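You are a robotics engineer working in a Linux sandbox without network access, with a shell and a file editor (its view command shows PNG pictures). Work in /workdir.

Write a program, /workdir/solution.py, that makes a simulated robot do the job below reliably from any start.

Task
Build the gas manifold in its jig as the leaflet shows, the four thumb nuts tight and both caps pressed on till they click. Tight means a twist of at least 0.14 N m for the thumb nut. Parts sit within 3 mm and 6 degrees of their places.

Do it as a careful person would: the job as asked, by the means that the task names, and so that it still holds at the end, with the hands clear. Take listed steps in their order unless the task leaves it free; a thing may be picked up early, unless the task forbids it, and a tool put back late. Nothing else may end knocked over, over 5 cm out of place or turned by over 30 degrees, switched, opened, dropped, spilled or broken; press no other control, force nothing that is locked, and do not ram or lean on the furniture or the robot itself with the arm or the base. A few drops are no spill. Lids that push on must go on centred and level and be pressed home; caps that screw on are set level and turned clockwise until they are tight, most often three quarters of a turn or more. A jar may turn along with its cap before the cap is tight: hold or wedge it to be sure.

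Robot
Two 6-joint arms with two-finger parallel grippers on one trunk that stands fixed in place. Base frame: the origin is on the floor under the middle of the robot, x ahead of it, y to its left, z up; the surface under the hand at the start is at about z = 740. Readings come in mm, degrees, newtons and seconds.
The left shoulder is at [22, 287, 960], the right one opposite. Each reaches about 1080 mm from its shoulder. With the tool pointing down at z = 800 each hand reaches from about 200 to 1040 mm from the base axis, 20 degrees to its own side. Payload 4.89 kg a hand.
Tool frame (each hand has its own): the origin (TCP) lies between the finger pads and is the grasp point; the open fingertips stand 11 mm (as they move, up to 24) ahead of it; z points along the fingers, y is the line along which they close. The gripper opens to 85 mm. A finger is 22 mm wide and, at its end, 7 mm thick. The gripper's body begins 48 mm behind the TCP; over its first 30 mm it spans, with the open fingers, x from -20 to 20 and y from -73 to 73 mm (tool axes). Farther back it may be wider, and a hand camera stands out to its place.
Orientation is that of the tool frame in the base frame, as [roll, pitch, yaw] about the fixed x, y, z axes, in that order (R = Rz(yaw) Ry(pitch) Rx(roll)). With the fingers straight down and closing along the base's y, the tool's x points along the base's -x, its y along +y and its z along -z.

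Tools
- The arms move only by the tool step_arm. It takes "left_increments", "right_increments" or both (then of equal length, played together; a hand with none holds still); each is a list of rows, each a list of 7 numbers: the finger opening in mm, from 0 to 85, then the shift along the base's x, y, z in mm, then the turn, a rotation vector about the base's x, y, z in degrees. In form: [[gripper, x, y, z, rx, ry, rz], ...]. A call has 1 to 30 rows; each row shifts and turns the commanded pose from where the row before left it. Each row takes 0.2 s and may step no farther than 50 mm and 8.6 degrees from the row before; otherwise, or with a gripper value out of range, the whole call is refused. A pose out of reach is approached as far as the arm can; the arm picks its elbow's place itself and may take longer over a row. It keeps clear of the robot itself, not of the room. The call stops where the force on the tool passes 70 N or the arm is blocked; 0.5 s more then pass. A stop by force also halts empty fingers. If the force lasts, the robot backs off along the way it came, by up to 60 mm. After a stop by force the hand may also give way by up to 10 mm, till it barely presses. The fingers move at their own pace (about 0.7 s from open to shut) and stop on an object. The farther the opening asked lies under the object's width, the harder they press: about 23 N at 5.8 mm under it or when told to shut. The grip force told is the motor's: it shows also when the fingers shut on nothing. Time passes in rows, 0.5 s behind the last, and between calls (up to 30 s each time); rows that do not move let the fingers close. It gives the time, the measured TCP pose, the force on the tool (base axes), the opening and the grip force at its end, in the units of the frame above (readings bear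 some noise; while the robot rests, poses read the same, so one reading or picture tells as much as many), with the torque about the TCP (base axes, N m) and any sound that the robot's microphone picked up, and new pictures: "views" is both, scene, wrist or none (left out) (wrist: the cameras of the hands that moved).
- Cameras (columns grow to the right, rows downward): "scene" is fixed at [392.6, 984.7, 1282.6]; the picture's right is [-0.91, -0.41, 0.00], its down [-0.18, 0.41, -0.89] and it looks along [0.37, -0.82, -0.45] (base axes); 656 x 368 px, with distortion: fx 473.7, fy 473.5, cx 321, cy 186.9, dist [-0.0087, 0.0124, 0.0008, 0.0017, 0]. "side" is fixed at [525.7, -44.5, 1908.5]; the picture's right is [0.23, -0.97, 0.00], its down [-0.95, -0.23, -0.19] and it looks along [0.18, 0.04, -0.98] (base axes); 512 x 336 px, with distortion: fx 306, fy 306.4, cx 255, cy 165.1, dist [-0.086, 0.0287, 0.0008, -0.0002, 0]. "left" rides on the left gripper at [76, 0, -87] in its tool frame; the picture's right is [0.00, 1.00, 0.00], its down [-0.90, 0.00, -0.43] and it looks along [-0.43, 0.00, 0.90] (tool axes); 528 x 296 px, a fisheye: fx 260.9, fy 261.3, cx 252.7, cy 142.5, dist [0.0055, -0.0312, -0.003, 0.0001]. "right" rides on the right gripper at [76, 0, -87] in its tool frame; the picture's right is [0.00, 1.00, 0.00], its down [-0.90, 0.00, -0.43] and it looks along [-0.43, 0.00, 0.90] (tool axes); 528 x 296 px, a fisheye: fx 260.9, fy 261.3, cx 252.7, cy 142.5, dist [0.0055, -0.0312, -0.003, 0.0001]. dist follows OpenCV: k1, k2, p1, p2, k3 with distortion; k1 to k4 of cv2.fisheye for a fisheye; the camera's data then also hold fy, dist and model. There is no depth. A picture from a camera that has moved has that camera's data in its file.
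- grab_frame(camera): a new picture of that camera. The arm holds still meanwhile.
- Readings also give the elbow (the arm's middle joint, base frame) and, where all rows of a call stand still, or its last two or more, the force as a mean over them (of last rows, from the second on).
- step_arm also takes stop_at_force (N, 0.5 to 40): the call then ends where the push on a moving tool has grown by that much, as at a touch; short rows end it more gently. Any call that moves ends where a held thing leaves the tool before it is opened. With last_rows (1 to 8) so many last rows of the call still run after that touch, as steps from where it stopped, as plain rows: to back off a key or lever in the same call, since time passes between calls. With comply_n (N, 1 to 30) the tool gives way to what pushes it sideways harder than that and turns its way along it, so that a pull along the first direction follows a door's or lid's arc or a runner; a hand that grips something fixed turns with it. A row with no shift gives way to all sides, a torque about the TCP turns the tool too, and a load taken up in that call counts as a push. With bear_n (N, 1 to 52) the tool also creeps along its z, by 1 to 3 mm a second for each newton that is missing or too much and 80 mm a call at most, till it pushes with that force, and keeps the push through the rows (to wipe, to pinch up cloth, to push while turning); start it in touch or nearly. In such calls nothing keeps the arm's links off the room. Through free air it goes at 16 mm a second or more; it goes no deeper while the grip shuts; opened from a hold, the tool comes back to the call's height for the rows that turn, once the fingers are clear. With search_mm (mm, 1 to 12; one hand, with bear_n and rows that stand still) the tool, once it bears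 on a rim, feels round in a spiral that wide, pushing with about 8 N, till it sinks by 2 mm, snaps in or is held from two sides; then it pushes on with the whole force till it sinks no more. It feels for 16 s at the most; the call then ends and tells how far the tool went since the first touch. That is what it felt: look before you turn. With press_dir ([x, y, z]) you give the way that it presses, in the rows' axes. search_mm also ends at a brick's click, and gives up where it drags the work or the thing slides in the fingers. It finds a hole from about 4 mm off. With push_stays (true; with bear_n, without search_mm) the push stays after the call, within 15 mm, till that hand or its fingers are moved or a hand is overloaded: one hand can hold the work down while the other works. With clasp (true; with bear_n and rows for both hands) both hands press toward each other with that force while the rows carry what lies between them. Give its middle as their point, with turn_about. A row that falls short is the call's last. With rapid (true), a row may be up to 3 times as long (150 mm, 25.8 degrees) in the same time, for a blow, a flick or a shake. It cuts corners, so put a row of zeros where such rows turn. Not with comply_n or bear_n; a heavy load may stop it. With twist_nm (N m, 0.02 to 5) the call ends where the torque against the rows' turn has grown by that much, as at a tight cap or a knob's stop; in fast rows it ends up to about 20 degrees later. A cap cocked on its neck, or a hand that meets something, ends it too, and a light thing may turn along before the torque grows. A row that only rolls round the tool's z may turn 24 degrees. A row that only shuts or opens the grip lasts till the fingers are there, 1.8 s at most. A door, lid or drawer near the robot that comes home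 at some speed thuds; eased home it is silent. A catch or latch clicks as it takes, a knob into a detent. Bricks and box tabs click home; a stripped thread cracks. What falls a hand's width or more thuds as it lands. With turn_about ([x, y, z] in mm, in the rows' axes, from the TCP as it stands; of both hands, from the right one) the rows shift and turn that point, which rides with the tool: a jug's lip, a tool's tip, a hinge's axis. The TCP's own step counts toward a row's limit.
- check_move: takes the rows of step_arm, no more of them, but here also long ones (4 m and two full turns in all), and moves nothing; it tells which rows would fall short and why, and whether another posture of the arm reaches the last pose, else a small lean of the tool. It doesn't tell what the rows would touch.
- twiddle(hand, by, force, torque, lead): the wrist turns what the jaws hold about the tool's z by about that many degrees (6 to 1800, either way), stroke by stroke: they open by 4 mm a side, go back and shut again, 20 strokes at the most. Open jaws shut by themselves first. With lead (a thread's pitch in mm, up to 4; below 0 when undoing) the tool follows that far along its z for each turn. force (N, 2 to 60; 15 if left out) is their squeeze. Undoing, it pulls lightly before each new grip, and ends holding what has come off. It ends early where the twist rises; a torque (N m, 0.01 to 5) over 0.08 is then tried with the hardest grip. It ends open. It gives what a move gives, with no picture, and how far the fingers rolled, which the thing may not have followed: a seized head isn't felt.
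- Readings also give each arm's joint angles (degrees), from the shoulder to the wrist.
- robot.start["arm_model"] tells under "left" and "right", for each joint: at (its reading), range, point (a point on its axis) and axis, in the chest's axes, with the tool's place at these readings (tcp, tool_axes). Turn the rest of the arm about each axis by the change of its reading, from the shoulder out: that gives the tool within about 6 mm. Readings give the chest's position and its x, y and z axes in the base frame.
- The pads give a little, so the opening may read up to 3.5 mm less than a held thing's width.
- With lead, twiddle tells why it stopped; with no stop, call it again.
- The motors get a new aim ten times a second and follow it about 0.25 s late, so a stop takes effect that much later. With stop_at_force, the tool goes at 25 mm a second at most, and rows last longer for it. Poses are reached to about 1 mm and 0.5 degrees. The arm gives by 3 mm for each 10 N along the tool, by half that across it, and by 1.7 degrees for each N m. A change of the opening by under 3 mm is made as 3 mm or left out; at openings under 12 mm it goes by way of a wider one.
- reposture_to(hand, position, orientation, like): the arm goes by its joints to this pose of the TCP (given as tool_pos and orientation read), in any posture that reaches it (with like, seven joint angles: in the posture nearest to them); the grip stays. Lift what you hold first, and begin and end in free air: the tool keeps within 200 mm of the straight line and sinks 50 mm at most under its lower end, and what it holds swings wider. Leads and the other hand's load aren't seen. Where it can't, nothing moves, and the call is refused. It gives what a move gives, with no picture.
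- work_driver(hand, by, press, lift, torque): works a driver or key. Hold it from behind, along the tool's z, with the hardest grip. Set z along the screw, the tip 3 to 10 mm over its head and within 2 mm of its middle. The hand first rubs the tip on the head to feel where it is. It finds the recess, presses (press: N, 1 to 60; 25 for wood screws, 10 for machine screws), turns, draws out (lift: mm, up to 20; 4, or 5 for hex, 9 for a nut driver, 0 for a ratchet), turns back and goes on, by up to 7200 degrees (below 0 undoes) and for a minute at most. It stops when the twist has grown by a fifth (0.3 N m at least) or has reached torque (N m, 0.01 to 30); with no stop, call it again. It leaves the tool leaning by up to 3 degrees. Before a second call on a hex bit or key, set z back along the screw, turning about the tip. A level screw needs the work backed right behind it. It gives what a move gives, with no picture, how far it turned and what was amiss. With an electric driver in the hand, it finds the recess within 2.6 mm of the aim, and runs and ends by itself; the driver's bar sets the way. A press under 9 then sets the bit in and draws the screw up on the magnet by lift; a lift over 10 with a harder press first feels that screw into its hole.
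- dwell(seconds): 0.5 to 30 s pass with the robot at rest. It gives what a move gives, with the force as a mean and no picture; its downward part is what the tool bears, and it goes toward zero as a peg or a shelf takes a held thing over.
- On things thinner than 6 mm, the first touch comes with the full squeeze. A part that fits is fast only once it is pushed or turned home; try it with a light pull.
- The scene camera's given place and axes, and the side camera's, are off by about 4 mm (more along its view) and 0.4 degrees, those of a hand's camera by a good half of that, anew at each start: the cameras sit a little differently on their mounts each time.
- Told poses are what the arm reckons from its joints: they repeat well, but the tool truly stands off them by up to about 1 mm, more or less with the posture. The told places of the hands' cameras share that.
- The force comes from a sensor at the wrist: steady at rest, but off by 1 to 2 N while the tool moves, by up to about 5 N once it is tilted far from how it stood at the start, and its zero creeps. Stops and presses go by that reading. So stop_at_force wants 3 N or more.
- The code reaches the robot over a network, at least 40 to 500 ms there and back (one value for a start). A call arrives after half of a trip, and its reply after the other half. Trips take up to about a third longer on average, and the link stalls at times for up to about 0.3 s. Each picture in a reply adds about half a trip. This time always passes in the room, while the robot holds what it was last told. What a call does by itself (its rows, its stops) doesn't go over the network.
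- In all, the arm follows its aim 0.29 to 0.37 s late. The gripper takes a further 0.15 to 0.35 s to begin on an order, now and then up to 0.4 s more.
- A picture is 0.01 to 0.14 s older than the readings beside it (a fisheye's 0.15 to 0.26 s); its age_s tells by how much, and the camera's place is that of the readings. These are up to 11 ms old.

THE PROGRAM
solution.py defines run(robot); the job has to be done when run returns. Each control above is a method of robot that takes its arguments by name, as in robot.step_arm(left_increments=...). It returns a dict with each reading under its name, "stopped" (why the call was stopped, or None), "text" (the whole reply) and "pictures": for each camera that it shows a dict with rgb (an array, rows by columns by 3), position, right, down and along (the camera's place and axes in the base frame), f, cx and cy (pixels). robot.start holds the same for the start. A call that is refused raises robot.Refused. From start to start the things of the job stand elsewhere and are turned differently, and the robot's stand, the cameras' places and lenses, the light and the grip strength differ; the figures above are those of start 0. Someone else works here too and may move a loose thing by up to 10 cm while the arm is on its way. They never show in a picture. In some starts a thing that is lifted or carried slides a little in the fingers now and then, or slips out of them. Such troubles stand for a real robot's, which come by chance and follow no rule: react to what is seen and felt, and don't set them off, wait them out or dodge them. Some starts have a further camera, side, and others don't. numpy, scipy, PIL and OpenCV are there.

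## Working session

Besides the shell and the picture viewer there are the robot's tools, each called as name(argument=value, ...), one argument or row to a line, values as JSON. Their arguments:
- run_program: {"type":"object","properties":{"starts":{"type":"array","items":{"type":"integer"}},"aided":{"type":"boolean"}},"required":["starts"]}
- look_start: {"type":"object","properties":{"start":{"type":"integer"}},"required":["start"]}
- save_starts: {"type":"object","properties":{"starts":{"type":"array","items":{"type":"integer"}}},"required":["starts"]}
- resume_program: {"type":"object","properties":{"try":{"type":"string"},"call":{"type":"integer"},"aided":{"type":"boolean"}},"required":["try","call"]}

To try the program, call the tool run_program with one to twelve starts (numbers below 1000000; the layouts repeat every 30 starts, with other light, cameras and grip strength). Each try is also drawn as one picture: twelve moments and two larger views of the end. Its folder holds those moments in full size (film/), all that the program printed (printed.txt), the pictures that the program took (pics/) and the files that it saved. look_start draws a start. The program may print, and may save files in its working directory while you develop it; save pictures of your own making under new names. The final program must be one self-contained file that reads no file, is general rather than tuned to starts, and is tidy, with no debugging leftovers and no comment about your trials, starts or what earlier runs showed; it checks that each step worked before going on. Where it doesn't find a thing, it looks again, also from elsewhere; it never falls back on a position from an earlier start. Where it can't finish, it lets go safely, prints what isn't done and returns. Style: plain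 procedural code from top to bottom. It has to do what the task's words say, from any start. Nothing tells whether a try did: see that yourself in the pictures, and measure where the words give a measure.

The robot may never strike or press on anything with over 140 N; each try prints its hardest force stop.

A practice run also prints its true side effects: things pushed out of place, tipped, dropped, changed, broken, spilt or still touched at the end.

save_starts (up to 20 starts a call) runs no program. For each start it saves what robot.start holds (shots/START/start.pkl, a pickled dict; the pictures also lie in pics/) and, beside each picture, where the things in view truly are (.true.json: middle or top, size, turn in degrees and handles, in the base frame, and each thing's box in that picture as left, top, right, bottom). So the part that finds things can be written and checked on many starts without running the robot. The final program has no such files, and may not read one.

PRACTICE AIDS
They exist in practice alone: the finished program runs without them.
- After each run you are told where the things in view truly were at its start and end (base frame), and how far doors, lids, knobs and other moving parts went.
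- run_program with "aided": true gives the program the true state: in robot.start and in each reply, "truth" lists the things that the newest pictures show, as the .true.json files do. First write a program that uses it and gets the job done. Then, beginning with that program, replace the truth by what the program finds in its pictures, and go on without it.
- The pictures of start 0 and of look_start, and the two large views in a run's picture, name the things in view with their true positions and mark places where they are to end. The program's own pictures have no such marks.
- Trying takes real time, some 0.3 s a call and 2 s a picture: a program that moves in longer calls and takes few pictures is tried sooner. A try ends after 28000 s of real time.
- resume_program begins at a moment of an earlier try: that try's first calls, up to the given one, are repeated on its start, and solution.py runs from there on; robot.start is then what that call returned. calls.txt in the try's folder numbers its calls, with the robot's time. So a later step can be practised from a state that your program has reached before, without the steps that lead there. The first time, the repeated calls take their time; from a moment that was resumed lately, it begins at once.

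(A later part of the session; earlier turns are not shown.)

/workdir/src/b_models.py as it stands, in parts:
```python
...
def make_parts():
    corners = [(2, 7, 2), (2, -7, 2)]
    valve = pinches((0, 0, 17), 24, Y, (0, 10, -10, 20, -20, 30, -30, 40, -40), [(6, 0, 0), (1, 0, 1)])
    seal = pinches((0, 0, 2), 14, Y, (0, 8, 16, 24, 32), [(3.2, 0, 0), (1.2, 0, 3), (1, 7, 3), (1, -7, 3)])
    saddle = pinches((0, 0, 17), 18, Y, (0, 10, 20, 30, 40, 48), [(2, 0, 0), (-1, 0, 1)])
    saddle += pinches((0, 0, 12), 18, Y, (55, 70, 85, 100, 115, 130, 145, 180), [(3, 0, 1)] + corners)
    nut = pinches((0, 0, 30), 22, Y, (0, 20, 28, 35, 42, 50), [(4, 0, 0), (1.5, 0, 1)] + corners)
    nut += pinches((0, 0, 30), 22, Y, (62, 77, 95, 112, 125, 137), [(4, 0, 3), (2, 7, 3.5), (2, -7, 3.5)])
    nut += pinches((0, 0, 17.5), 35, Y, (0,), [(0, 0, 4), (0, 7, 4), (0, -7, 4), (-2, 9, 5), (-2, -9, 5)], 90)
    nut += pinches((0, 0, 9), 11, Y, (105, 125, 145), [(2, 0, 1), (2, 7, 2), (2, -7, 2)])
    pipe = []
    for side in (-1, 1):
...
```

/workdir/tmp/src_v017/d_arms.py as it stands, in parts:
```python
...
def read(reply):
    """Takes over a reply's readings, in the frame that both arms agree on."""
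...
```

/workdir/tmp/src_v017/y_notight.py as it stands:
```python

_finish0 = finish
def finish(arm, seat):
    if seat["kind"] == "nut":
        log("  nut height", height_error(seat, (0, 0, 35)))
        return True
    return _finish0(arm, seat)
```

```bash
cd /workdir/tmp; export OMP_NUM_THREADS=1 OPENBLAS_NUM_THREADS=1; (python kt.py $(seq 0 2 29) > o1.txt 2>&1 &  python kt.py $(seq 1 2 29) > o2.txt 2>&1; wait); cat o1.txt o2.txt | grep -v "relay nut\|direct nut" | cut -c1-130
```

```text
0 [804. 112.]
  {'inspect': 19, 'grasp': 19} sim 834 cpu 10 spare 4.3 roll 165
2 [806.  12.]
     direct saddle [1039. -257.  752.] 5.3 r t30 y-28 -> [ 805. -100.  778.] r t30 y-0
  {'inspect': 19, 'grasp': 19} sim 831 cpu 11 spare 19.3 roll 153
4 [805. 112.]
     direct saddle [991. -75. 752.] 6.0 r t22 y-2 -> [805.  -0. 778.] r t22 y90
  {'inspect': 20, 'grasp': 20} sim 860 cpu 15 spare 2.8 roll 160
6 [805.  62.]
  {'inspect': 19, 'grasp': 19} sim 815 cpu 10 spare 4.0 roll 156
8 [805. 112.]
  {'inspect': 20, 'grasp': 20} sim 854 cpu 14 spare 2.1 roll 160
10 [855. 112.]
     direct seal [ 864. -165.  764.] 4.9 l t24 y-30 -> [855. 224. 778.] l t24 y-0
     direct seal [ 863. -284.  764.] 5.0 r t32 y-0 -> [855. 149. 778.] r t32 y-0
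     direct pipe [1003.  125.  773.] 5.0 l t26 y-88 -> [855. 112. 773.] l t26 y-92
  {'inspect': 20, 'grasp': 20} sim 863 cpu 13 spare 4.3 roll 134
12 [805. 113.]
  {'inspect': 21, 'grasp': 21} sim 872 cpu 22 spare 3.8 roll 160
14 [855. 112.]
     relay valve [1023.  387.  760.] 6.1 l t30 y-63 -> [760. -76. 740.] l t30 y-90
     direct seal [ 863. -165.  764.] 4.9 l t24 y-30 -> [855. 225. 778.] l t24 y0
     direct seal [ 863. -285.  764.] 5.0 r t32 y-0 -> [855. 150. 778.] r t32 y0
     direct pipe [981.  99. 773.] 4.3 l t16 y-91 -> [855. 112. 773.] l t16 y-91
  {'inspect': 21, 'grasp': 21} sim 899 cpu 11 spare 4.1 roll 165
16 [805. 112.]
  {'inspect': 20, 'grasp': 20} sim 843 cpu 15 spare 3.0 roll 109
18 [805.  12.]
  {'inspect': 19, 'grasp': 19} sim 834 cpu 10 spare 21.1 roll 153
20 [805. 162.]
  {'inspect': 22, 'grasp': 22} sim 903 cpu 23 spare 4.1 roll 163
22 [805.  63.]
     relay valve [991. 148. 760.] 6.6 l t24 y-75 -> [694. 164. 740.] l t24 y-70
  {'inspect': 21, 'grasp': 21} sim 877 cpu 13 spare 3.6 roll 158
24 [805. 163.]
  {'inspect': 20, 'grasp': 20} sim 855 cpu 12 spare 4.0 roll 163
26 [855.  62.]
     relay valve [969. 491. 760.] 3.5 l t10 y-26 -> [738. 124. 740.] l t10 y-90
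     direct seal [ 863. -295.  764.] 5.7 r t24 y-0 -> [855. 175. 778.] r t24 y-0
     relay pipe [994. -35. 773.] 14.0 r t23 y89 -> [738. 258. 740.] r t23 y92
  {'inspect': 21, 'grasp': 21} sim 901 cpu 9 spare 4.0 roll 91
28 [804. 212.]
     relay valve [777. 639. 760.] 3.5 l t0 y39 -> [694. 156. 740.] l t0 y90
     relay valve [1072.  459.  760.] 5.0 l t30 y7 -> [694.   4. 740.] l t30 y-90
     direct saddle [ 762. -310.  752.] 6.3 r t30 y65 -> [805. 250. 778.] r t30 y-0
     direct saddle [1038. -122.  751.] 6.1 r t30 y43 -> [804. 100. 778.] r t30 y-0
  {'inspect': 21, 'grasp': 21} sim 913 cpu 11 spare 7.5 roll 150
1 [855.  62.]
     direct seal [ 864. -215.  764.] 5.6 r t32 y-0 -> [855. 174. 778.] r t32 y-0
  {'inspect': 21, 'grasp': 21} sim 929 cpu 18 spare 2.7 roll 157
3 [805. 112.]
  {'inspect': 19, 'grasp': 19} sim 832 cpu 9 spare 3.7 roll 155
5 [805. 162.]
  {'inspect': 21, 'grasp': 21} sim 885 cpu 20 spare 4.1 roll 163
7 [805.  62.]
  {'inspect': 19, 'grasp': 19} sim 798 cpu 10 spare 3.8 roll 109
9 [805. 162.]
  {'inspect': 19, 'grasp': 19} sim 813 cpu 10 spare 4.0 roll 117
11 [805.  12.]
  {'inspect': 22, 'grasp': 22} sim 935 cpu 20 spare 5.9 roll 123
13 [805. 112.]
  {'inspect': 20, 'grasp': 20} sim 857 cpu 13 spare 3.4 roll 160
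15 [805.  12.]
  {'inspect': 21, 'grasp': 21} sim 883 cpu 17 spare 4.0 roll 158
17 [805.  12.]
     direct pipe [964. -60. 773.] 4.2 r t16 y92 -> [805.  12. 773.] r t16 y91
     direct saddle [1023. -311.  751.] 6.4 r t22 y12 -> [ 804. -101.  778.] r t22 y90
  {'inspect': 21, 'grasp': 21} sim 877 cpu 19 spare 4.1 roll 153
19 [805. 113.]
     direct pipe [967.  10. 773.] 5.7 l t26 y95 -> [805. 113. 773.] l t26 y-92
  {'inspect': 19, 'grasp': 19} sim 830 cpu 11 spare 3.7 roll 160
21 [805.  62.]
  {'inspect': 19, 'grasp': 19} sim 847 cpu 10 spare 4.0 roll 135
23 [805.  12.]
  {'inspect': 20, 'grasp': 20} sim 840 cpu 14 spare 6.9 roll 158
25 [806.  63.]
  {'inspect': 20, 'grasp': 20} sim 867 cpu 17 spare 3.0 roll 106
27 [805. 113.]
     direct saddle [ 953. -176.  751.] 4.2 r t8 y10 -> [805.  75. 778.] r t8 y90
     relay saddle [1055. -105.  751.] 15.7 r t56 y-121 -> [694. -40. 740.] r t56 y-120
  {'inspect': 21, 'grasp': 21} sim 896 cpu 14 spare 2.5 roll 160
29 [805. 112.]
  {'inspect': 20, 'grasp': 20} sim 855 cpu 15 spare 3.7 roll 160
```

```bash
cd /workdir && python - <<'E'
def sub(f,a,b):
    s=open(f).read(); assert s.count(a)==1,(f,a,s.count(a))
    open(f,'w').write(s.replace(a,b))
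sub('src/b_models.py','''(0, 8, 16, 24, 32), [(3.2, 0, 0), (1.2, 0, 3), (1, 7, 3), (1, -7, 3)])''','''(0, 8, 16, 24, 32), [(3.2, 0, 0), (3, 6, 0.8), (3, -6, 0.8), (1.2, 0, 3)])''')
E
cd tmp; V=1 python kt.py 10 26 | grep "seal\|insp"; cd ..; ./build.sh src/y_notight.py src/y_drop.py
```

```text
     direct seal [ 864. -165.  764.] 4.5 l t24 y-30 -> [855. 224. 778.] l t24 y-0
     direct seal [ 863. -284.  764.] 4.6 r t32 y-0 -> [855. 149. 778.] r t32 y-0
     direct seal [ 863. -245.  764.] 3.0 r t8 y-0 -> [855.  74. 778.] r t8 y15
     direct seal [ 863. -205.  764.] 2.2 r t8 y-0 -> [855.  -1. 778.] r t8 y15
  {'inspect': 20, 'grasp': 20} sim 863 cpu 14 spare 4.3 roll 134
     direct seal [ 863. -215.  764.] 4.0 r t32 y90 -> [855. 175. 778.] r t32 y-0
     direct seal [ 863. -255.  764.] 2.4 r t8 y90 -> [855. 100. 778.] r t8 y15
     direct seal [ 863. -295.  764.] 2.2 r t8 y-0 -> [855.  25. 778.] r t8 y15
     direct seal [ 863. -335.  764.] 1.8 r t0 y-0 -> [855. -50. 778.] r t0 y15
  {'inspect': 21, 'grasp': 21} sim 903 cpu 10 spare 4.0 roll 95
1745 solution.py
```

run_program(
  starts=[32,35,40,58],
  aided=true,
)

```text
start 32: the program ran to its end; ended at 1020 s after 583 calls; force stops 0; side effects: none; picture: runs/019_start32/film.png
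truly, at the start (base frame, mm): manifold pipe middle [911.0, 26.0, 773.0], turned -89.0 degrees; stud valve middle [738.0, 302.0, 760.0], turned 75.0 degrees; spigot seal middle [814.0, -265.0, 764.0], turned -90.0 degrees; pipe saddle middle [988.0, -444.0, 752.0], turned -161.0 degrees; stud valve middle [786.0, 496.0, 760.0], turned -155.0 degrees; spigot seal middle [814.0, -305.0, 764.0], turned -90.0 degrees; pipe saddle middle [1038.0, -257.0, 752.0], turned 63.0 degrees; stud valve middle [688.0, 151.0, 760.0], turned -44.0 degrees; spigot seal middle [814.0, -345.0, 764.0], turned -90.0 degrees; pipe saddle middle [754.0, -469.0, 752.0], turned 7.0 degrees; stud valve middle [926.0, 290.0, 760.0], turned -53.0 degrees; spigot seal middle [814.0, -385.0, 764.0], turned -90.0 degrees; pipe saddle middle [661.0, -427.0, 752.0], turned -62.0 degrees; thumb nut middle [654.0, -258.0, 749.0], turned 131.0 degrees; thumb nut middle [864.0, -470.0, 749.0], turned -77.0 degrees; thumb nut middle [702.0, -316.0, 749.0], turned -140.0 degrees
truly, at the end (base frame, mm): manifold pipe middle [911.0, 26.0, 773.0], turned -89.0 degrees; stud valve middle [798.0, -100.0, 772.0], turned -90.0 degrees; spigot seal middle [804.0, 50.0, 780.0], turned -62.0 degrees; pipe saddle middle [988.0, -444.0, 752.0], turned -161.0 degrees; stud valve middle [797.0, -25.0, 772.0], turned -90.0 degrees; spigot seal middle [804.0, 125.0, 780.0], turned 43.0 degrees; pipe saddle middle [1038.0, -257.0, 752.0], turned 63.0 degrees; stud valve middle [797.0, 50.0, 772.0], turned -90.0 degrees; spigot seal middle [715.0, -118.0, 746.0], turned 15.0 degrees; pipe saddle middle [754.0, -469.0, 752.0], turned 7.0 degrees; stud valve middle [797.0, 124.0, 772.0], turned -90.0 degrees; spigot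 seal middle [804.0, -24.0, 780.0], turned -77.0 degrees; pipe saddle middle [661.0, -427.0, 752.0], turned -62.0 degrees; thumb nut middle [654.0, -258.0, 749.0], turned 131.0 degrees; thumb nut middle [864.0, -470.0, 749.0], turned -77.0 degrees; thumb nut middle [702.0, -316.0, 749.0], turned -140.0 degrees
126 (RuntimeError('the valve slipped out of the fingers'),)
332 (RuntimeError('the seal slipped out of the fingers'),)
555 (RuntimeError("the fingers didn't get hold of the seal"),)
578 (RuntimeError("the fingers didn't get hold of the seal"),)
602 (RuntimeError("the fingers didn't get hold of the seal"),)
626 (RuntimeError("the fingers didn't get hold of the seal"),)
658 (RuntimeError("the fingers didn't get hold of the seal"),)
682 (RuntimeError("the fingers didn't get hold of the seal"),)
704 (RuntimeError("the fingers didn't get hold of the seal"),)
736 (RuntimeError("the fingers didn't get hold of the seal"),)
762 (RuntimeError("the fingers didn't get hold of the seal"),)
793 (RuntimeError("the fingers didn't get hold of the seal"),)
814 (RuntimeError("the fingers didn't get hold of the seal"),)
846 (RuntimeError("the fingers didn't get hold of the seal"),)
868 (RuntimeError("the fingers didn't get hold of the seal"),)
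891 (RuntimeError("the fingers didn't get hold of the seal"),)
917 (RuntimeError("the fingers didn't get hold of the seal"),)
941 (RuntimeError("the fingers didn't get hold of the seal"),)
969 (RuntimeError("the fingers didn't get hold of the seal"),)
992 (RuntimeError("the fingers didn't get hold of the seal"),)
1012 (RuntimeError("the fingers didn't get hold of the seal"),)
1020 ('Not done: seal, pipe, saddle, saddle, saddle, saddle, nut, nut, nut, nut, test point cap, inlet cap',)
sim 1020 s, real 1304 s, cpu 77, pics 100

start 35: the program did not end by itself; ended at 334 s after 155 calls; force stops 0; side effects: none; picture: runs/019_start35/film.png
truly, at the start (base frame, mm): manifold pipe middle [953.0, 151.0, 773.0], turned -88.0 degrees; stud valve middle [675.0, 326.0, 760.0], turned 123.0 degrees; pipe saddle middle [777.0, -302.0, 752.0], turned 148.0 degrees; stud valve middle [955.0, 419.0, 760.0], turned 55.0 degrees; spigot seal middle [814.0, -155.0, 764.0], turned -90.0 degrees; pipe saddle middle [690.0, -19.0, 752.0], turned -93.0 degrees; stud valve middle [827.0, 416.0, 760.0], turned 111.0 degrees; pipe saddle middle [939.0, -280.0, 752.0], turned -159.0 degrees; stud valve middle [760.0, 531.0, 760.0], turned -108.0 degrees; pipe saddle middle [673.0, 48.0, 752.0], turned 149.0 degrees; thumb nut middle [708.0, -294.0, 749.0], turned -173.0 degrees; thumb nut middle [905.0, 114.0, 749.0], turned -121.0 degrees; thumb nut middle [1019.0, -104.0, 749.0], turned -67.0 degrees; thumb nut middle [733.0, -115.0, 749.0], turned 124.0 degrees; inlet dust cap middle [693.0, 457.0, 749.0], turned 8.0 degrees; test point cap middle [952.0, 503.0, 748.0], turned -115.0 degrees
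truly, at the end (base frame, mm): manifold pipe middle [953.0, 151.0, 773.0], turned -88.0 degrees; stud valve middle [779.0, 245.0, 764.0], turned -14.0 degrees; spigot seal middle [814.0, -115.0, 764.0], turned -90.0 degrees; pipe saddle middle [777.0, -302.0, 752.0], turned 148.0 degrees; stud valve middle [955.0, 419.0, 760.0], turned 55.0 degrees; spigot seal middle [814.0, -155.0, 764.0], turned -90.0 degrees; pipe saddle middle [690.0, -19.0, 752.0], turned -93.0 degrees; stud valve middle [827.0, 416.0, 760.0], turned 111.0 degrees; spigot seal middle [814.0, -195.0, 764.0], turned -90.0 degrees; pipe saddle middle [939.0, -280.0, 752.0], turned -159.0 degrees; stud valve middle [797.0, 275.0, 772.0], turned -90.0 degrees; spigot seal middle [814.0, -235.0, 764.0], turned -90.0 degrees; pipe saddle middle [673.0, 48.0, 752.0], turned 149.0 degrees; thumb nut middle [708.0, -294.0, 749.0], turned -173.0 degrees; thumb nut middle [905.0, 114.0, 749.0], turned -121.0 degrees; thumb nut middle [1019.0, -104.0, 749.0], turned -67.0 degrees
239 (RuntimeError('the valve slipped out of the fingers'),)

start 40: the program ran to its end; ended at 1136 s after 584 calls; force stops 0; side effects: none; picture: runs/019_start40/film.png
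truly, at the start (base frame, mm): manifold pipe middle [1002.0, 125.0, 773.0], turned -86.0 degrees; stud valve middle [753.0, 356.0, 760.0], turned 47.0 degrees; pipe saddle middle [714.0, -42.0, 752.0], turned 46.0 degrees; stud valve middle [755.0, 491.0, 760.0], turned -145.0 degrees; pipe saddle middle [758.0, -220.0, 752.0], turned 108.0 degrees; stud valve middle [739.0, 94.0, 760.0], turned 166.0 degrees; pipe saddle middle [858.0, -397.0, 752.0], turned 81.0 degrees; stud valve middle [953.0, 542.0, 760.0], turned -62.0 degrees; pipe saddle middle [698.0, -343.0, 752.0], turned -168.0 degrees; thumb nut middle [755.0, -124.0, 749.0], turned 126.0 degrees; thumb nut middle [1024.0, -210.0, 749.0], turned -6.0 degrees; thumb nut middle [1059.0, -132.0, 749.0], turned 179.0 degrees; thumb nut middle [700.0, -142.0, 749.0], turned 170.0 degrees; inlet dust cap middle [729.0, 243.0, 749.0], turned 139.0 degrees; test point cap middle [990.0, 373.0, 748.0], turned 5.0 degrees
truly, at the end (base frame, mm): manifold pipe middle [1002.0, 125.0, 773.0], turned -86.0 degrees; stud valve middle [848.0, 0.0, 772.0], turned -90.0 degrees; spigot seal middle [758.0, 118.0, 746.0], turned -150.0 degrees; pipe saddle middle [714.0, -42.0, 752.0], turned 46.0 degrees; stud valve middle [847.0, 225.0, 772.0], turned -90.0 degrees; spigot seal middle [855.0, 224.0, 780.0], turned -52.0 degrees; pipe saddle middle [758.0, -220.0, 752.0], turned 108.0 degrees; stud valve middle [847.0, 75.0, 772.0], turned -90.0 degrees; spigot seal middle [657.0, -13.0, 746.0], turned -153.0 degrees; pipe saddle middle [858.0, -397.0, 752.0], turned 81.0 degrees; stud valve middle [847.0, 150.0, 772.0], turned -90.0 degrees; spigot seal middle [854.0, 150.0, 780.0], turned -91.0 degrees; pipe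 saddle middle [698.0, -343.0, 752.0], turned -168.0 degrees; thumb nut middle [755.0, -124.0, 749.0], turned 126.0 degrees; thumb nut middle [1024.0, -210.0, 749.0], turned -6.0 degrees; thumb nut middle [1059.0, -132.0, 749.0], turned 179.0 degrees
267 (RuntimeError('the valve slipped out of the fingers'),)
356 (RuntimeError('the seal slipped out of the fingers'),)
496 (RuntimeError('the seal slipped out of the fingers'),)
646 (RuntimeError("the fingers didn't get hold of the seal"),)
676 (RuntimeError("the fingers didn't get hold of the seal"),)
702 (RuntimeError("the fingers didn't get hold of the seal"),)
732 (RuntimeError("the fingers didn't get hold of the seal"),)
770 (RuntimeError("the fingers didn't get hold of the seal"),)
796 (RuntimeError("the fingers didn't get hold of the seal"),)
822 (RuntimeError("the fingers didn't get hold of the seal"),)
847 (RuntimeError("the fingers didn't get hold of the seal"),)
886 (RuntimeError("the fingers didn't get hold of the seal"),)
917 (RuntimeError("the fingers didn't get hold of the seal"),)
946 (RuntimeError("the fingers didn't get hold of the seal"),)
978 (RuntimeError("the fingers didn't get hold of the seal"),)
1009 (RuntimeError("the fingers didn't get hold of the seal"),)
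1034 (RuntimeError("the fingers didn't get hold of the seal"),)
1066 (RuntimeError("the fingers didn't get hold of the seal"),)
1097 (RuntimeError("the fingers didn't get hold of the seal"),)
1128 (RuntimeError("the fingers didn't get hold of the seal"),)
1136 ('Not done: seal, seal, pipe, saddle, saddle, saddle, saddle, nut, nut, nut, nut, test point cap, inlet cap',)
sim 1136 s, real 1556 s, cpu 175, pics 109

start 58: the program ran to its end; ended at 1671 s after 707 calls; force stops 0; side effects: none; picture: runs/019_start58/film.png
truly, at the start (base frame, mm): manifold pipe middle [941.0, 212.0, 773.0], turned -89.0 degrees; stud valve middle [679.0, 336.0, 760.0], turned 177.0 degrees; spigot seal middle [814.0, -65.0, 764.0], turned -90.0 degrees; pipe saddle middle [874.0, -266.0, 752.0], turned -161.0 degrees; stud valve middle [698.0, 474.0, 760.0], turned 136.0 degrees; spigot seal middle [814.0, -105.0, 764.0], turned -90.0 degrees; pipe saddle middle [722.0, -144.0, 752.0], turned -41.0 degrees; stud valve middle [1070.0, 459.0, 760.0], turned 97.0 degrees; spigot seal middle [814.0, -145.0, 764.0], turned -90.0 degrees; pipe saddle middle [762.0, -310.0, 752.0], turned 155.0 degrees; stud valve middle [777.0, 638.0, 760.0], turned 129.0 degrees; spigot seal middle [814.0, -185.0, 764.0], turned -90.0 degrees; pipe saddle middle [1040.0, -122.0, 752.0], turned 134.0 degrees; thumb nut middle [955.0, -18.0, 749.0], turned -8.0 degrees; thumb nut middle [652.0, -227.0, 749.0], turned -122.0 degrees; thumb nut middle [742.0, -50.0, 749.0], turned 109.0 degrees
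truly, at the end (base frame, mm): manifold pipe middle [941.0, 212.0, 773.0], turned -89.0 degrees; stud valve middle [797.0, 325.0, 772.0], turned -91.0 degrees; spigot seal middle [814.0, -65.0, 764.0], turned -90.0 degrees; pipe saddle middle [874.0, -266.0, 752.0], turned -161.0 degrees; stud valve middle [695.0, 237.0, 752.0], turned -69.0 degrees; spigot seal middle [814.0, -105.0, 764.0], turned -90.0 degrees; pipe saddle middle [722.0, -144.0, 752.0], turned -41.0 degrees; stud valve middle [797.0, 175.0, 772.0], turned -90.0 degrees; pipe saddle middle [762.0, -310.0, 752.0], turned 155.0 degrees; stud valve middle [797.0, 250.0, 772.0], turned -90.0 degrees; pipe saddle middle [1040.0, -122.0, 752.0], turned 134.0 degrees; thumb nut middle [955.0, -18.0, 749.0], turned -8.0 degrees; thumb nut middle [652.0, -227.0, 749.0], turned -122.0 degrees; thumb nut middle [742.0, -50.0, 749.0], turned 109.0 degrees; thumb nut middle [671.0, 87.0, 749.0], turned -91.0 degrees; inlet dust cap middle [1057.0, 520.0, 749.0], turned -133.0 degrees
194 (RuntimeError('the valve slipped out of the fingers'),)
1183 (RuntimeError("the fingers didn't get hold of the valve"),)
1472 (RuntimeError("the fingers didn't get hold of the valve"),)
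1499 (RuntimeError("the fingers didn't get hold of the valve"),)
1671 ('Not done: valve, seal, seal, seal, seal, pipe, saddle, saddle, saddle, saddle, nut, nut, nut, nut, test point cap, inlet cap',)
sim 1671 s, real 2314 s, cpu 426, pics 214
```

```bash
cd /workdir; cat runs/019_start35/printed.txt | tail; tail -22 runs/019_start35/log.txt | cut -c1-200; tail -3 runs/019_start35/calls.txt | cut -c1-300; echo; sed -n '/DROP seal/,$p' runs/019_start32/log.txt | cut -c1-190 | head -70
```

```text
239 (RuntimeError('the valve slipped out of the fingers'),)
[239 c119 p44] ## the valve slipped out of the fingers
[240 c120 p44] search valve 0 [775.7 227.6 776.9]
[252 c126 p47]   found seal [ 825. -148.  742.] tilt 0 s0.78 true-est [-11.1  -6.8  22. ] tilt 0 shown 0.98
[252 c126 p47]   found seal [ 825. -193.  742.] tilt 0 s0.78 true-est [-10.5  -2.1  22. ] tilt 0 shown 0.98
[252 c126 p47]   found valve [779. 239. 772.] tilt 0 s0.80 true-est [ 0.5  5.9 -7.7] tilt 90 shown 1.00
[252 c126 p47]   found nut [ 730. -117.  749.] tilt 78 s0.78 shown 0.49
[252 c126 p47] plan: none for valve ['valve [827. 416. 760.] tilt 0 s0.79 true-est [-0.5 -0.1  0.1] tilt 0', 'valve [955. 419. 760.] tilt 0 s0.86 true-est [-0.2 -0.2 -0. ] tilt 0', 'valve [779. 239. 7
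[252 c126 p47] search valve 1 None
[298 c151 p59]   found pipe [953. 151. 773.] tilt 0 s0.68 true-est [ 0.2  0.3 -0.3] tilt 0 shown 1.00
[298 c151 p59]   found seal [ 814. -154.  754.] tilt 51 s0.55 true-est [-0.5 -1.4  9.8] tilt 0 shown 0.99
[298 c151 p59]   found test point cap [951. 503. 748.] tilt 0 s0.72 shown 1.00
[298 c151 p59]   found inlet cap [692. 458. 749.] tilt 0 s0.91 shown 1.00
[298 c151 p59]   found nut [ 734. -115.  749.] tilt 78 s0.63 shown 1.00
[298 c151 p59]   found nut [905. 114. 749.] tilt 78 s0.84 true-est [ 0.2 -0.4 -0.1] tilt 77 shown 1.00
[298 c151 p59]   found saddle [ 938. -279.  751.] tilt 0 s0.56 true-est [ 0.8 -1.4  0.6] tilt 0 shown 1.00
[298 c151 p59]   found valve [955. 420. 760.] tilt 0 s0.82 true-est [ 0.  -0.7  0. ] tilt 0 shown 1.00
[298 c151 p59]   found valve [827. 416. 760.] tilt 0 s0.84 true-est [-0.5 -0.1  0.2] tilt 0 shown 1.00
[298 c151 p59]   found valve [778. 241. 772.] tilt 0 s0.83 true-est [ 1.2  4.2 -8.1] tilt 90 shown 0.96
[298 c151 p59]   found saddle [596. 375. 752.] tilt 0 s0.67 shown 0.66
[298 c151 p59]   found nut [1189.  454.  749.] tilt 78 s0.84 shown 0.58
[298 c151 p59] things 13 False
[298 c151 p59] plan relay 14.7 valve [778. 241. 772.] tilt 0 s0.83 true-est [ 1.2  4.2 -8.1] tilt 90 | r [776. 231. 781.] tilt 48 cam 0.7 yaw 45 -> r [683.  -1. 769.] tilt 48 cam 0.7 yaw -12
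153 332.0 s grab_frame
154 333.9 s step_arm
155 333.9 s grab_frame

[329 c175 p45] DROP seal [ 0.3 89.5 71.6]
[332 c177 p45] ## the seal slipped out of the fingers
[334 c178 p45] search seal 0 [805.8 102.8 809.6]
[352 c185 p48]   found seal [776. 102. 759.] tilt 90 s0.75 true-est [-0.4 -1.7 -0.9] tilt 90 shown 0.99
[352 c185 p48] plan direct 2.2 seal [ 814. -304.  764.] tilt 0 s0.85 true-est [-0.3 -1.2  0. ] tilt 0 | r [ 814. -301.  785.] tilt 8 cam 0.1 yaw -90 -> r [803. 125. 801.] tilt 8 cam 0.1 yaw 
[363 c190 p50]   found seal [ 814. -305.  764.] tilt 0 s0.89 true-est [-0.3 -0.3  0.1] tilt 0 shown 1.00
[363 c190 p50] plan direct 1.2 seal [ 814. -305.  764.] tilt 0 s0.89 true-est [-0.3 -0.3  0.1] tilt 0 | r [ 814. -302.  785.] tilt 8 cam 0.1 yaw -90 -> r [803. 125. 801.] tilt 8 cam 0.1 yaw 
[376 c198 p50]   descend left 0.1 lateral [-0.4 -0.3]
[378 c199 p50]   grasp opening 14.4
[386 c203 p51]   hover jig [ 0.4  0.2 -0.9] seal [806. 125. 802.] tilt 0 s0.89 true-est [-0.9 -1.   1.1] tilt 7
[396 c210 p51]   descend left 6.6 lateral [0.1 0.7]
[401 c211 p51]     step_arm stopped in row 4 (right hand): it sank and bears again, or is held from two {'the right tool went since the first touch': [-2.2, -2.8, 0.8]}
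[406 c215 p52]   seated True seal [805. 126. 780.] tilt 0 s0.89 true-est [-1.4 -0.6  0. ] tilt 0
[406 c215 p52] ## seal at 112 mm: done
[406 c215 p52] plan direct 2.8 seal [ 815. -264.  764.] tilt 0 s0.85 true-est [-0.5 -0.9  0. ] tilt 0 | r [ 815. -264.  785.] tilt 0 cam -0.0 yaw -0 -> r [805.  51. 801.] tilt 0 cam -0.0 yaw
[412 c219 p54]   found seal [ 815. -264.  764.] tilt 0 s0.88 true-est [-0.6 -0.8  0.1] tilt 0 shown 1.00
[412 c219 p54] plan direct 1.9 seal [ 815. -264.  764.] tilt 0 s0.88 true-est [-0.6 -0.8  0.1] tilt 0 | r [ 815. -264.  785.] tilt 0 cam 0.0 yaw 0 -> r [805.  51. 801.] tilt 0 cam -0.0 yaw 3
[421 c223 p54]   descend left -1.3 lateral [ 0.2 -0.2]
[422 c224 p54]   grasp opening 14.0
[429 c228 p55]   hover jig [ 0.   0.4 -0.4] seal [805.  50. 805.] tilt 0 s0.88 true-est [-0.1 -1.2 -0.1] tilt 4
[440 c235 p55]   descend left 2.3 lateral [-1.1  0.3]
[445 c239 p56]   seated True seal [805.  51. 780.] tilt 0 s0.88 true-est [-1.5 -0.6  0. ] tilt 0
[445 c239 p56] ## seal at 38 mm: done
[445 c239 p56] plan direct 2.8 seal [ 815. -384.  764.] tilt 0 s0.84 true-est [-0.5 -1.3 -0. ] tilt 0 | r [ 815. -384.  785.] tilt 0 cam -0.0 yaw -0 -> r [806. -24. 801.] tilt 0 cam -0.0 yaw
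[451 c243 p58]   found seal [ 815. -384.  764.] tilt 0 s0.88 true-est [-0.6 -1.1  0.1] tilt 0 shown 1.00
[451 c243 p58] plan direct 1.8 seal [ 815. -384.  764.] tilt 0 s0.88 true-est [-0.6 -1.1  0.1] tilt 0 | r [ 815. -384.  785.] tilt 0 cam -0.0 yaw 0 -> r [806. -24. 801.] tilt 0 cam -0.0 yaw 
[464 c251 p58]   descend left 0.3 lateral [-0.6 -0.4]
[466 c252 p58]   grasp opening 14.0
[472 c256 p59]   hover jig [-0.6  0.5 -0. ] seal [806. -25. 803.] tilt 0 s0.88 true-est [-0.6 -1.3  2.2] tilt 1
[478 c259 p59]   descend left 0.6 lateral [-0.1 -0.3]
[483 c263 p60]   seated True seal [806. -24. 780.] tilt 0 s0.88 true-est [-1.5  0.4  0. ] tilt 0
[483 c263 p60] ## seal at -38 mm: done
[483 c263 p60] plan relay 25.8 seal [776. 102. 759.] tilt 90 s0.75 true-est [-0.4 -1.7 -0.9] tilt 90 | r [774.  93. 780.] tilt 24 cam 0.4 yaw 75 -> r [707. -43. 768.] tilt 24 cam 0.4 yaw 19
[492 c267 p62]   found seal [777. 102. 759.] tilt 90 s0.90 true-est [-0.6 -1.8 -0.9] tilt 90 shown 1.00
[492 c267 p62] plan relay 24.9 seal [777. 102. 759.] tilt 90 s0.90 true-est [-0.6 -1.8 -0.9] tilt 90 | r [774.  93. 780.] tilt 24 cam 0.4 yaw 75 -> r [ 707. -122.  768.] tilt 24 cam 0.4 yaw 
[505 c275 p62]   descend left -0.6 lateral [ 0.3 -0.6]
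[506 c276 p62]   grasp opening 13.7
[522 c286 p62]   descend left 0.1 lateral [-0.5  0.2]
[525 c288 p62] plan relay 21.8 seal [ 716. -120.  747.] tilt 90 s0.90 | l [ 716. -120.  765.] tilt 0 cam 0.0 yaw -90 -> l [ 716. -120.  765.] tilt 0 cam 0.0 yaw -60
[540 c294 p64]   found seal [ 715. -120.  747.] tilt 90 s0.81 true-est [-0.  -1.1 -0.9] tilt 90 shown 0.99
[540 c294 p64] plan relay 20.8 seal [ 715. -120.  747.] tilt 90 s0.81 true-est [-0.  -1.1 -0.9] tilt 90 | l [ 715. -120.  765.] tilt 0 cam -0.0 yaw -90 -> l [ 716. -120.  765.] tilt 0 cam 0.
[552 c302 p64]   descend left 0.5 lateral [0.1 0.2]
[555 c304 p64] ## the fingers didn't get hold of the seal
[557 c305 p64] plan relay 21.5 seal [ 715. -120.  747.] tilt 90 s0.81 true-est [-0.  -1.1 -0.9] tilt 90 | l [ 715. -120.  765.] tilt 0 cam 0.0 yaw -75 -> l [ 716. -120.  765.] tilt 0 cam -0.
[563 c310 p66]   found seal [ 715. -120.  747.] tilt 90 s0.80 true-est [-0.2 -0.6 -0.9] tilt 90 shown 1.00
[563 c310 p66] plan relay 21.3 seal [ 715. -120.  747.] tilt 90 s0.80 true-est [-0.2 -0.6 -0.9] tilt 90 | l [ 715. -120.  765.] tilt 0 cam 0.0 yaw -75 -> l [ 716. -120.  765.] tilt 0 cam -0.
[576 c318 p66]   descend left -0.0 lateral [-0.2  0. ]
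[578 c320 p66] ## the fingers didn't get hold of the seal
[580 c321 p66] plan relay 21.9 seal [ 715. -120.  747.] tilt 90 s0.80 true-est [-0.2 -0.6 -0.9] tilt 90 | l [ 715. -125.  767.] tilt 12 cam -0.2 yaw -90 -> l [ 716. -124.  767.] tilt 12 cam 
[586 c326 p68]   found seal [ 715. -120.  747.] tilt 90 s0.80 true-est [-0.5 -0.5 -0.9] tilt 90 shown 0.99
[586 c326 p68] plan relay 21.7 seal [ 715. -120.  747.] tilt 90 s0.80 true-est [-0.5 -0.5 -0.9] tilt 90 | l [ 715. -125.  767.] tilt 12 cam -0.2 yaw -90 -> l [ 715. -124.  767.] tilt 12 cam 
[600 c334 p68]   descend left -0.2 lateral [-0.2 -0.6]
[602 c336 p68] ## the fingers didn't get hold of the seal
[604 c337 p68] plan relay 22.1 seal [ 715. -120.  747.] tilt 90 s0.80 true-est [-0.5 -0.5 -0.9] tilt 90 | l [ 717. -125.  767.] tilt 12 cam -0.2 yaw -75 -> l [716. -44. 767.] tilt 12 cam -0.
[610 c342 p70]   found seal [ 716. -120.  747.] tilt 90 s0.78 true-est [-0.7 -0.2 -0.9] tilt 90 shown 0.99
[610 c342 p70] plan relay 21.8 seal [ 716. -120.  747.] tilt 90 s0.78 true-est [-0.7 -0.2 -0.9] tilt 90 | l [ 717. -124.  767.] tilt 12 cam -0.2 yaw -75 -> l [719. -43. 767.] tilt 12 cam -0.
[623 c350 p70]   descend left 0.0 lateral [-0.4  0.1]
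[626 c352 p70] ## the fingers didn't get hold of the seal
[628 c353 p70] plan relay 22.0 seal [ 716. -120.  747.] tilt 90 s0.78 true-est [-0.7 -0.2 -0.9] tilt 90 | r [ 716. -120.  765.] tilt 0 cam 0.0 yaw 90 -> r [716. -40. 765.] tilt 0 cam -0.0 ya
[641 c359 p72]   found seal [ 715. -119.  747.] tilt 90 s0.82 true-est [-0.  -1.1 -0.9] tilt 90 shown 1.00
[641 c359 p72] plan relay 21.2 seal [ 715. -119.  747.] tilt 90 s0.82 true-est [-0.  -1.1 -0.9] tilt 90 | r [ 715. -119.  765.] tilt 0 cam 0.0 yaw 90 -> r [716. -40. 765.] tilt 0 cam -0.0 ya
[655 c367 p72]   descend left -0.2 lateral [0.8 0.1]
[658 c369 p72] ## the fingers didn't get hold of the seal
[660 c370 p72] plan relay 21.4 seal [ 715. -119.  747.] tilt 90 s0.82 true-est [-0.  -1.1 -0.9] tilt 90 | r [ 715. -119.  765.] tilt 0 cam -0.0 yaw 105 -> r [716. -40. 765.] tilt 0 cam 0.0 y
[665 c375 p74]   found seal [ 716. -118.  747.] tilt 90 s0.81 true-est [ 0.3 -1.6 -0.9] tilt 90 shown 1.00
[665 c375 p74] plan relay 21.7 seal [ 716. -118.  747.] tilt 90 s0.81 true-est [ 0.3 -1.6 -0.9] tilt 90 | r [ 716. -123.  767.] tilt 12 cam 0.2 yaw 90 -> r [714. -44. 767.] tilt 12 cam 0.2 y
[679 c383 p74]   descend left 0.2 lateral [ 0. -0.]
[682 c385 p74] ## the fingers didn't get hold of the seal
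[684 c386 p74] plan relay 22.1 seal [ 716. -118.  747.] tilt 90 s0.81 true-est [ 0.3 -1.6 -0.9] tilt 90 | r [ 716. -114.  767.] tilt 12 cam -0.2 yaw 90 -> r [718. -36. 767.] tilt 12 cam -0.2
[690 c391 p76]   found seal [ 716. -119.  747.] tilt 90 s0.79 true-est [ 0.1 -1.4 -0.9] tilt 90 shown 0.99
```

```bash
cd /workdir; sed -n '/DROP/,$p' runs/019_start58/log.txt | cut -c1-190 | grep -v "descend\|grasp op\|hover\|seated" | awk '!/found/ || /valve/' | head -110
```

```text
[190 c83 p28] DROP valve [-31.6  91.2  84.6]
[194 c85 p28] ## the valve slipped out of the fingers
[196 c86 p28] plan direct 1.8 valve [839. -54. 760.] tilt 0 s0.56 | l [828. -54. 775.] tilt 10 cam -0.2 yaw 180 -> l [808. 251. 787.] tilt 10 cam -0.2 yaw -0
[204 c90 p30] search valve 0 [831.5 -53.8 740.2]
[235 c97 p33]   found valve [ 791. -292.  760.] tilt 0 s0.57 shown 0.87
[235 c97 p33] plan direct 4.3 valve [ 791. -292.  760.] tilt 0 s0.57 | r [ 790. -292.  772.] tilt 30 cam 0.5 yaw 5 -> r [796. 251. 784.] tilt 30 cam 0.5 yaw -0
[258 c101 p35]   found valve [ 836. -197.  760.] tilt 0 s0.63 shown 1.00
[258 c101 p35] plan direct 3.8 valve [ 836. -197.  760.] tilt 0 s0.63 | l [ 822. -197.  774.] tilt 20 cam -0.3 yaw 180 -> l [811. 250. 786.] tilt 20 cam -0.3 yaw -0
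[276 c106 p37]   found valve [ 856. -173.  791.] tilt 125 s0.58 shown 0.95
[276 c106 p37] plan relay 4.5 valve [777. 639. 760.] tilt 0 s0.83 true-est [-0.  -1.4 -0.2] tilt 0 | l [771. 635. 775.] tilt 0 cam -0.0 yaw 39 -> l [696.   4. 775.] tilt 0 cam -0.0 yaw -120
[295 c112 p39]   found valve [777. 638. 760.] tilt 0 s0.87 true-est [-0.3 -0.3  0.3] tilt 0 shown 1.00
[295 c112 p39] plan relay 3.5 valve [777. 638. 760.] tilt 0 s0.87 true-est [-0.3 -0.3  0.3] tilt 0 | l [771. 634. 775.] tilt 0 cam -0.0 yaw 39 -> l [696.   4. 775.] tilt 0 cam -0.0 yaw -120
[332 c133 p39] plan direct 1.2 valve [692.  -3. 760.] tilt 0 s0.87 | l [696.   4. 775.] tilt 0 cam -0.0 yaw 60 -> l [805. 251. 787.] tilt 0 cam -0.0 yaw -0
[342 c138 p41]   found valve [693.  -2. 760.] tilt 0 s0.87 true-est [-0.4 -1.1  0.1] tilt 0 shown 1.00
[342 c138 p41] plan direct 0.2 valve [693.  -2. 760.] tilt 0 s0.87 true-est [-0.4 -1.1  0.1] tilt 0 | l [697.   5. 775.] tilt 0 cam -0.0 yaw 60 -> l [805. 251. 787.] tilt 0 cam -0.0 yaw -0
[385 c162 p43] ## valve at 38 mm: done
[385 c162 p43] plan relay 6.1 valve [1071.  460.  760.] tilt 0 s0.78 true-est [-1.4 -1.1 -0.1] tilt 0 | l [1055.  458.  772.] tilt 30 cam 0.5 yaw 7 -> l [694.  13. 772.] tilt 30 cam 0.5 yaw 
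[395 c169 p45]   found valve [1071.  460.  760.] tilt 0 s0.86 true-est [-0.8 -0.6 -0.1] tilt 0 shown 1.00
[395 c169 p45] plan relay 5.0 valve [1071.  460.  760.] tilt 0 s0.86 true-est [-0.8 -0.6 -0.1] tilt 0 | l [1054.  458.  772.] tilt 30 cam 0.5 yaw 7 -> l [694.  13. 772.] tilt 30 cam 0.5 yaw 
[433 c190 p45] plan direct 1.4 valve [694.  -3. 760.] tilt 0 s0.86 | l [694.   4. 775.] tilt 0 cam -0.0 yaw 90 -> l [805. 176. 787.] tilt 0 cam -0.0 yaw -0
[444 c195 p47]   found valve [694.  -2. 760.] tilt 0 s0.88 true-est [ 0.5 -0.9  0.3] tilt 0 shown 1.00
[444 c195 p47] plan direct 0.4 valve [694.  -2. 760.] tilt 0 s0.88 true-est [ 0.5 -0.9  0.3] tilt 0 | l [694.   5. 775.] tilt 0 cam -0.0 yaw 90 -> l [805. 176. 787.] tilt 0 cam -0.0 yaw -0
[482 c219 p49] ## valve at -38 mm: done
[482 c219 p49] plan: none for valve ['valve [ 856. -173.  791.] tilt 125 s0.58']
[482 c219 p49] search valve 0 None
[502 c227 p52] search valve 1 None
[553 c253 p64]   found valve [757. 290. 764.] tilt 90 s0.67 true-est [-1.  -0.5  0.1] tilt 90 shown 0.96
[553 c253 p64] things 15 False
[553 c253 p64] plan: none for valve ['valve [757. 290. 764.] tilt 90 s0.67 true-est [-1.  -0.5  0.1] tilt 90']
[553 c253 p64] search valve 2 None
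[601 c260 p67]   found valve [756. 289. 764.] tilt 90 s0.76 true-est [-0.4 -0.  -0. ] tilt 90 shown 0.99
[601 c260 p67] plan: none for valve ['valve [756. 289. 764.] tilt 90 s0.76 true-est [-0.4 -0.  -0. ] tilt 90']
[601 c260 p67] search valve 3 None
[645 c285 p79]   found valve [749. 284. 772.] tilt 0 s0.71 true-est [ 6.9  5.  -7.8] tilt 90 shown 0.98
[645 c285 p79] things 19 True
[645 c285 p79] plan direct 2.2 valve [749. 284. 772.] tilt 0 s0.71 true-est [ 6.9  5.  -7.8] tilt 90 | l [753. 284. 791.] tilt 10 cam 0.2 yaw 3 -> l [801. 101. 791.] tilt 10 cam 0.2 yaw -0
[681 c290 p81]   found valve [757. 289. 764.] tilt 90 s0.77 true-est [-1.1  0.   0.1] tilt 90 shown 0.99
[681 c290 p81] plan: none for valve ['valve [757. 289. 764.] tilt 90 s0.77 true-est [-1.1  0.   0.1] tilt 90']
[681 c290 p81] search valve 0 [756.6 284.3 751.8]
[698 c297 p84] plan: none for valve ['valve [757. 289. 764.] tilt 90 s0.77 true-est [-1.1  0.   0.1] tilt 90']
[698 c297 p84] search valve 1 None
[739 c322 p96]   found valve [757. 283. 772.] tilt 0 s0.78 true-est [-0.7  6.3 -7.9] tilt 90 shown 1.00
[739 c322 p96] things 15 False
[739 c322 p96] plan: none for valve ['valve [757. 283. 772.] tilt 0 s0.78 true-est [-0.7  6.3 -7.9] tilt 90']
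[739 c322 p96] search valve 2 None
[787 c329 p99]   found valve [756. 289. 764.] tilt 90 s0.74 true-est [-0.4 -0.1 -0.1] tilt 90 shown 0.99
[787 c329 p99] plan: none for valve ['valve [756. 289. 764.] tilt 90 s0.74 true-est [-0.4 -0.1 -0.1] tilt 90']
[787 c329 p99] search valve 3 None
[829 c354 p111]   found valve [756. 286. 772.] tilt 0 s0.73 true-est [ 0.2  3.1 -7.9] tilt 90 shown 1.00
[829 c354 p111] things 16 False
[829 c354 p111] plan direct 3.5 valve [756. 286. 772.] tilt 0 s0.73 true-est [ 0.2  3.1 -7.9] tilt 90 | l [763. 286. 792.] tilt 0 cam -0.0 yaw 3 -> l [805. 101. 792.] tilt 0 cam -0.0 yaw -0
[867 c359 p113]   found valve [757. 289. 764.] tilt 90 s0.77 true-est [-1.  -0.   0.2] tilt 90 shown 0.99
[867 c359 p113] plan: none for valve ['valve [757. 289. 764.] tilt 90 s0.77 true-est [-1.  -0.   0.2] tilt 90']
[867 c359 p113] search valve 0 [763.4 286.3 751.9]
[883 c366 p116] plan: none for valve ['valve [757. 289. 764.] tilt 90 s0.77 true-est [-1.  -0.   0.2] tilt 90']
[883 c366 p116] search valve 1 None
[925 c391 p128]   found valve [747. 282. 772.] tilt 0 s0.66 true-est [ 9.   6.9 -8.1] tilt 90 shown 0.95
[925 c391 p128] things 14 False
[925 c391 p128] plan direct 2.0 valve [747. 282. 772.] tilt 0 s0.66 true-est [ 9.   6.9 -8.1] tilt 90 | l [755. 282. 792.] tilt 0 cam -0.0 yaw 1 -> l [805. 101. 792.] tilt 0 cam -0.0 yaw -0
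[964 c396 p130]   found valve [757. 288. 764.] tilt 90 s0.76 true-est [-1.   0.6  0.2] tilt 90 shown 0.99
[964 c396 p130] plan: none for valve ['valve [757. 288. 764.] tilt 90 s0.76 true-est [-1.   0.6  0.2] tilt 90']
[964 c396 p130] search valve 0 [754.5 282.2 752.1]
[981 c403 p133] plan: none for valve ['valve [757. 288. 764.] tilt 90 s0.76 true-est [-1.   0.6  0.2] tilt 90']
[981 c403 p133] search valve 1 None
[1024 c428 p145]   found valve [757. 290. 764.] tilt 90 s0.62 true-est [-0.9 -0.6  0.1] tilt 90 shown 0.97
[1024 c428 p145] things 16 False
[1024 c428 p145] plan: none for valve ['valve [757. 290. 764.] tilt 90 s0.62 true-est [-0.9 -0.6  0.1] tilt 90']
[1024 c428 p145] search valve 2 None
[1071 c435 p148]   found valve [757. 283. 772.] tilt 0 s0.76 true-est [-0.5  6.2 -7.9] tilt 90 shown 1.00
[1071 c435 p148] plan: none for valve ['valve [757. 283. 772.] tilt 0 s0.76 true-est [-0.5  6.2 -7.9] tilt 90']
[1071 c435 p148] search valve 3 None
[1093 c442 p151] plan: none for valve ['valve [757. 283. 772.] tilt 0 s0.76 true-est [-0.5  6.2 -7.9] tilt 90']
[1093 c442 p151] search valve 4 None
[1150 c468 p163]   found valve [ 839. -194.  760.] tilt 0 s0.56 shown 1.00
[1150 c468 p163]   found valve [757. 290. 764.] tilt 90 s0.73 true-est [-0.6 -0.8  0. ] tilt 90 shown 0.94
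[1150 c468 p163] things 16 False
[1150 c468 p163] plan direct 1.2 valve [ 839. -194.  760.] tilt 0 s0.56 | r [ 844. -193.  774.] tilt 10 cam 0.2 yaw 12 -> r [802. 101. 787.] tilt 10 cam 0.2 yaw -0
[1183 c477 p163] ## the fingers didn't get hold of the valve
[1185 c478 p163] plan direct 2.2 valve [ 839. -194.  760.] tilt 0 s0.56 | r [ 844. -193.  774.] tilt 10 cam 0.2 yaw 12 -> r [802. 101. 787.] tilt 10 cam 0.2 yaw -0
[1191 c483 p165] plan: none for valve ['valve [757. 290. 764.] tilt 90 s0.73 true-est [-0.6 -0.8  0. ] tilt 90']
[1191 c483 p165] search valve 0 [ 846.6 -192.6  739.9]
[1216 c490 p168] plan: none for valve ['valve [757. 290. 764.] tilt 90 s0.73 true-est [-0.6 -0.8  0. ] tilt 90']
[1216 c490 p168] search valve 1 None
[1267 c516 p180]   found valve [756. 285. 772.] tilt 0 s0.73 true-est [ 0.2  3.9 -7.8] tilt 90 shown 1.00
[1267 c516 p180] things 19 True
[1267 c516 p180] plan direct 2.7 valve [756. 285. 772.] tilt 0 s0.73 true-est [ 0.2  3.9 -7.8] tilt 90 | l [756. 285. 790.] tilt 20 cam 0.3 yaw 2 -> l [797. 101. 790.] tilt 20 cam 0.3 yaw -0
[1299 c521 p182]   found valve [757. 289. 764.] tilt 90 s0.76 true-est [-1.3 -0.3  0.1] tilt 90 shown 0.99
[1299 c521 p182] plan: none for valve ['valve [757. 289. 764.] tilt 90 s0.76 true-est [-1.3 -0.3  0.1] tilt 90']
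[1299 c521 p182] search valve 0 [763.3 285.3 751.8]
[1319 c528 p185] plan: none for valve ['valve [757. 289. 764.] tilt 90 s0.76 true-est [-1.3 -0.3  0.1] tilt 90']
[1319 c528 p185] search valve 1 None
[1360 c553 p197]   found valve [757. 283. 772.] tilt 0 s0.76 true-est [-0.8  6.4 -7.8] tilt 90 shown 1.00
[1360 c553 p197] things 15 False
[1360 c553 p197] plan: none for valve ['valve [757. 283. 772.] tilt 0 s0.76 true-est [-0.8  6.4 -7.8] tilt 90']
[1360 c553 p197] search valve 2 None
[1407 c560 p200]   found valve [757. 284. 772.] tilt 0 s0.71 true-est [-0.7  5.2 -7.6] tilt 90 shown 1.00
[1407 c560 p200] plan direct 4.2 valve [757. 284. 772.] tilt 0 s0.71 true-est [-0.7  5.2 -7.6] tilt 90 | l [756. 284. 790.] tilt 20 cam 0.3 yaw 2 -> l [797. 101. 790.] tilt 20 cam 0.3 yaw -0
[1416 c564 p202]   found valve [756. 283. 772.] tilt 0 s0.73 true-est [-0.   5.8 -7.8] tilt 90 shown 1.00
[1416 c564 p202] plan relay 7.2 valve [756. 283. 772.] tilt 0 s0.73 true-est [-0.   5.8 -7.8] tilt 90 | l [759. 284. 790.] tilt 12 cam 0.2 yaw -15 -> l [695. 161. 778.] tilt 12 cam 0.2 yaw -
[1448 c581 p202] plan direct 0.6 valve [692. 163. 760.] tilt 0 s0.73 | l [695. 159. 775.] tilt 10 cam 0.2 yaw -60 -> l [802. 101. 787.] tilt 10 cam 0.2 yaw -0
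[1454 c586 p204]   found valve [694. 165. 760.] tilt 0 s0.86 true-est [ 6.5  1.9 -7.7] tilt 90 shown 1.00
[1454 c586 p204] plan direct 0.6 valve [694. 165. 760.] tilt 0 s0.86 true-est [ 6.5  1.9 -7.7] tilt 90 | l [696. 158. 775.] tilt 0 cam 0.0 yaw -77 -> l [805. 101. 787.] tilt 0 cam -0.0 yaw -
[1472 c596 p204] ## the fingers didn't get hold of the valve
[1474 c597 p204] plan direct 1.7 valve [694. 165. 760.] tilt 0 s0.86 true-est [ 6.5  1.9 -7.7] tilt 90 | l [695. 164. 773.] tilt 20 cam 0.3 yaw -77 -> l [799. 101. 786.] tilt 20 cam 0.3 yaw 
[1480 c602 p206]   found valve [691. 166. 760.] tilt 0 s0.83 true-est [ 6.8  0.3 -8.1] tilt 90 shown 1.00
[1480 c602 p206] plan direct 1.0 valve [691. 166. 760.] tilt 0 s0.83 true-est [ 6.8  0.3 -8.1] tilt 90 | l [691. 164. 774.] tilt 20 cam 0.3 yaw -80 -> l [799. 101. 786.] tilt 20 cam 0.3 yaw 
[1499 c608 p206] ## the fingers didn't get hold of the valve
[1500 c609 p206] plan direct 1.9 valve [691. 166. 760.] tilt 0 s0.83 true-est [ 6.8  0.3 -8.1] tilt 90 | r [692. 161. 775.] tilt 10 cam -0.2 yaw 100 -> r [802. 101. 787.] tilt 10 cam -0.2 ya
[1514 c615 p208]   found valve [695. 167. 752.] tilt 90 s0.82 true-est [ 0.2 -1.6  0.4] tilt 90 shown 1.00
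[1514 c615 p208] plan relay 27.1 valve [695. 167. 752.] tilt 90 s0.82 true-est [ 0.2 -1.6  0.4] tilt 90 | r [693. 162. 766.] tilt 12 cam -0.2 yaw 105 -> r [698. 241. 766.] tilt 12 cam -0.2 y
```

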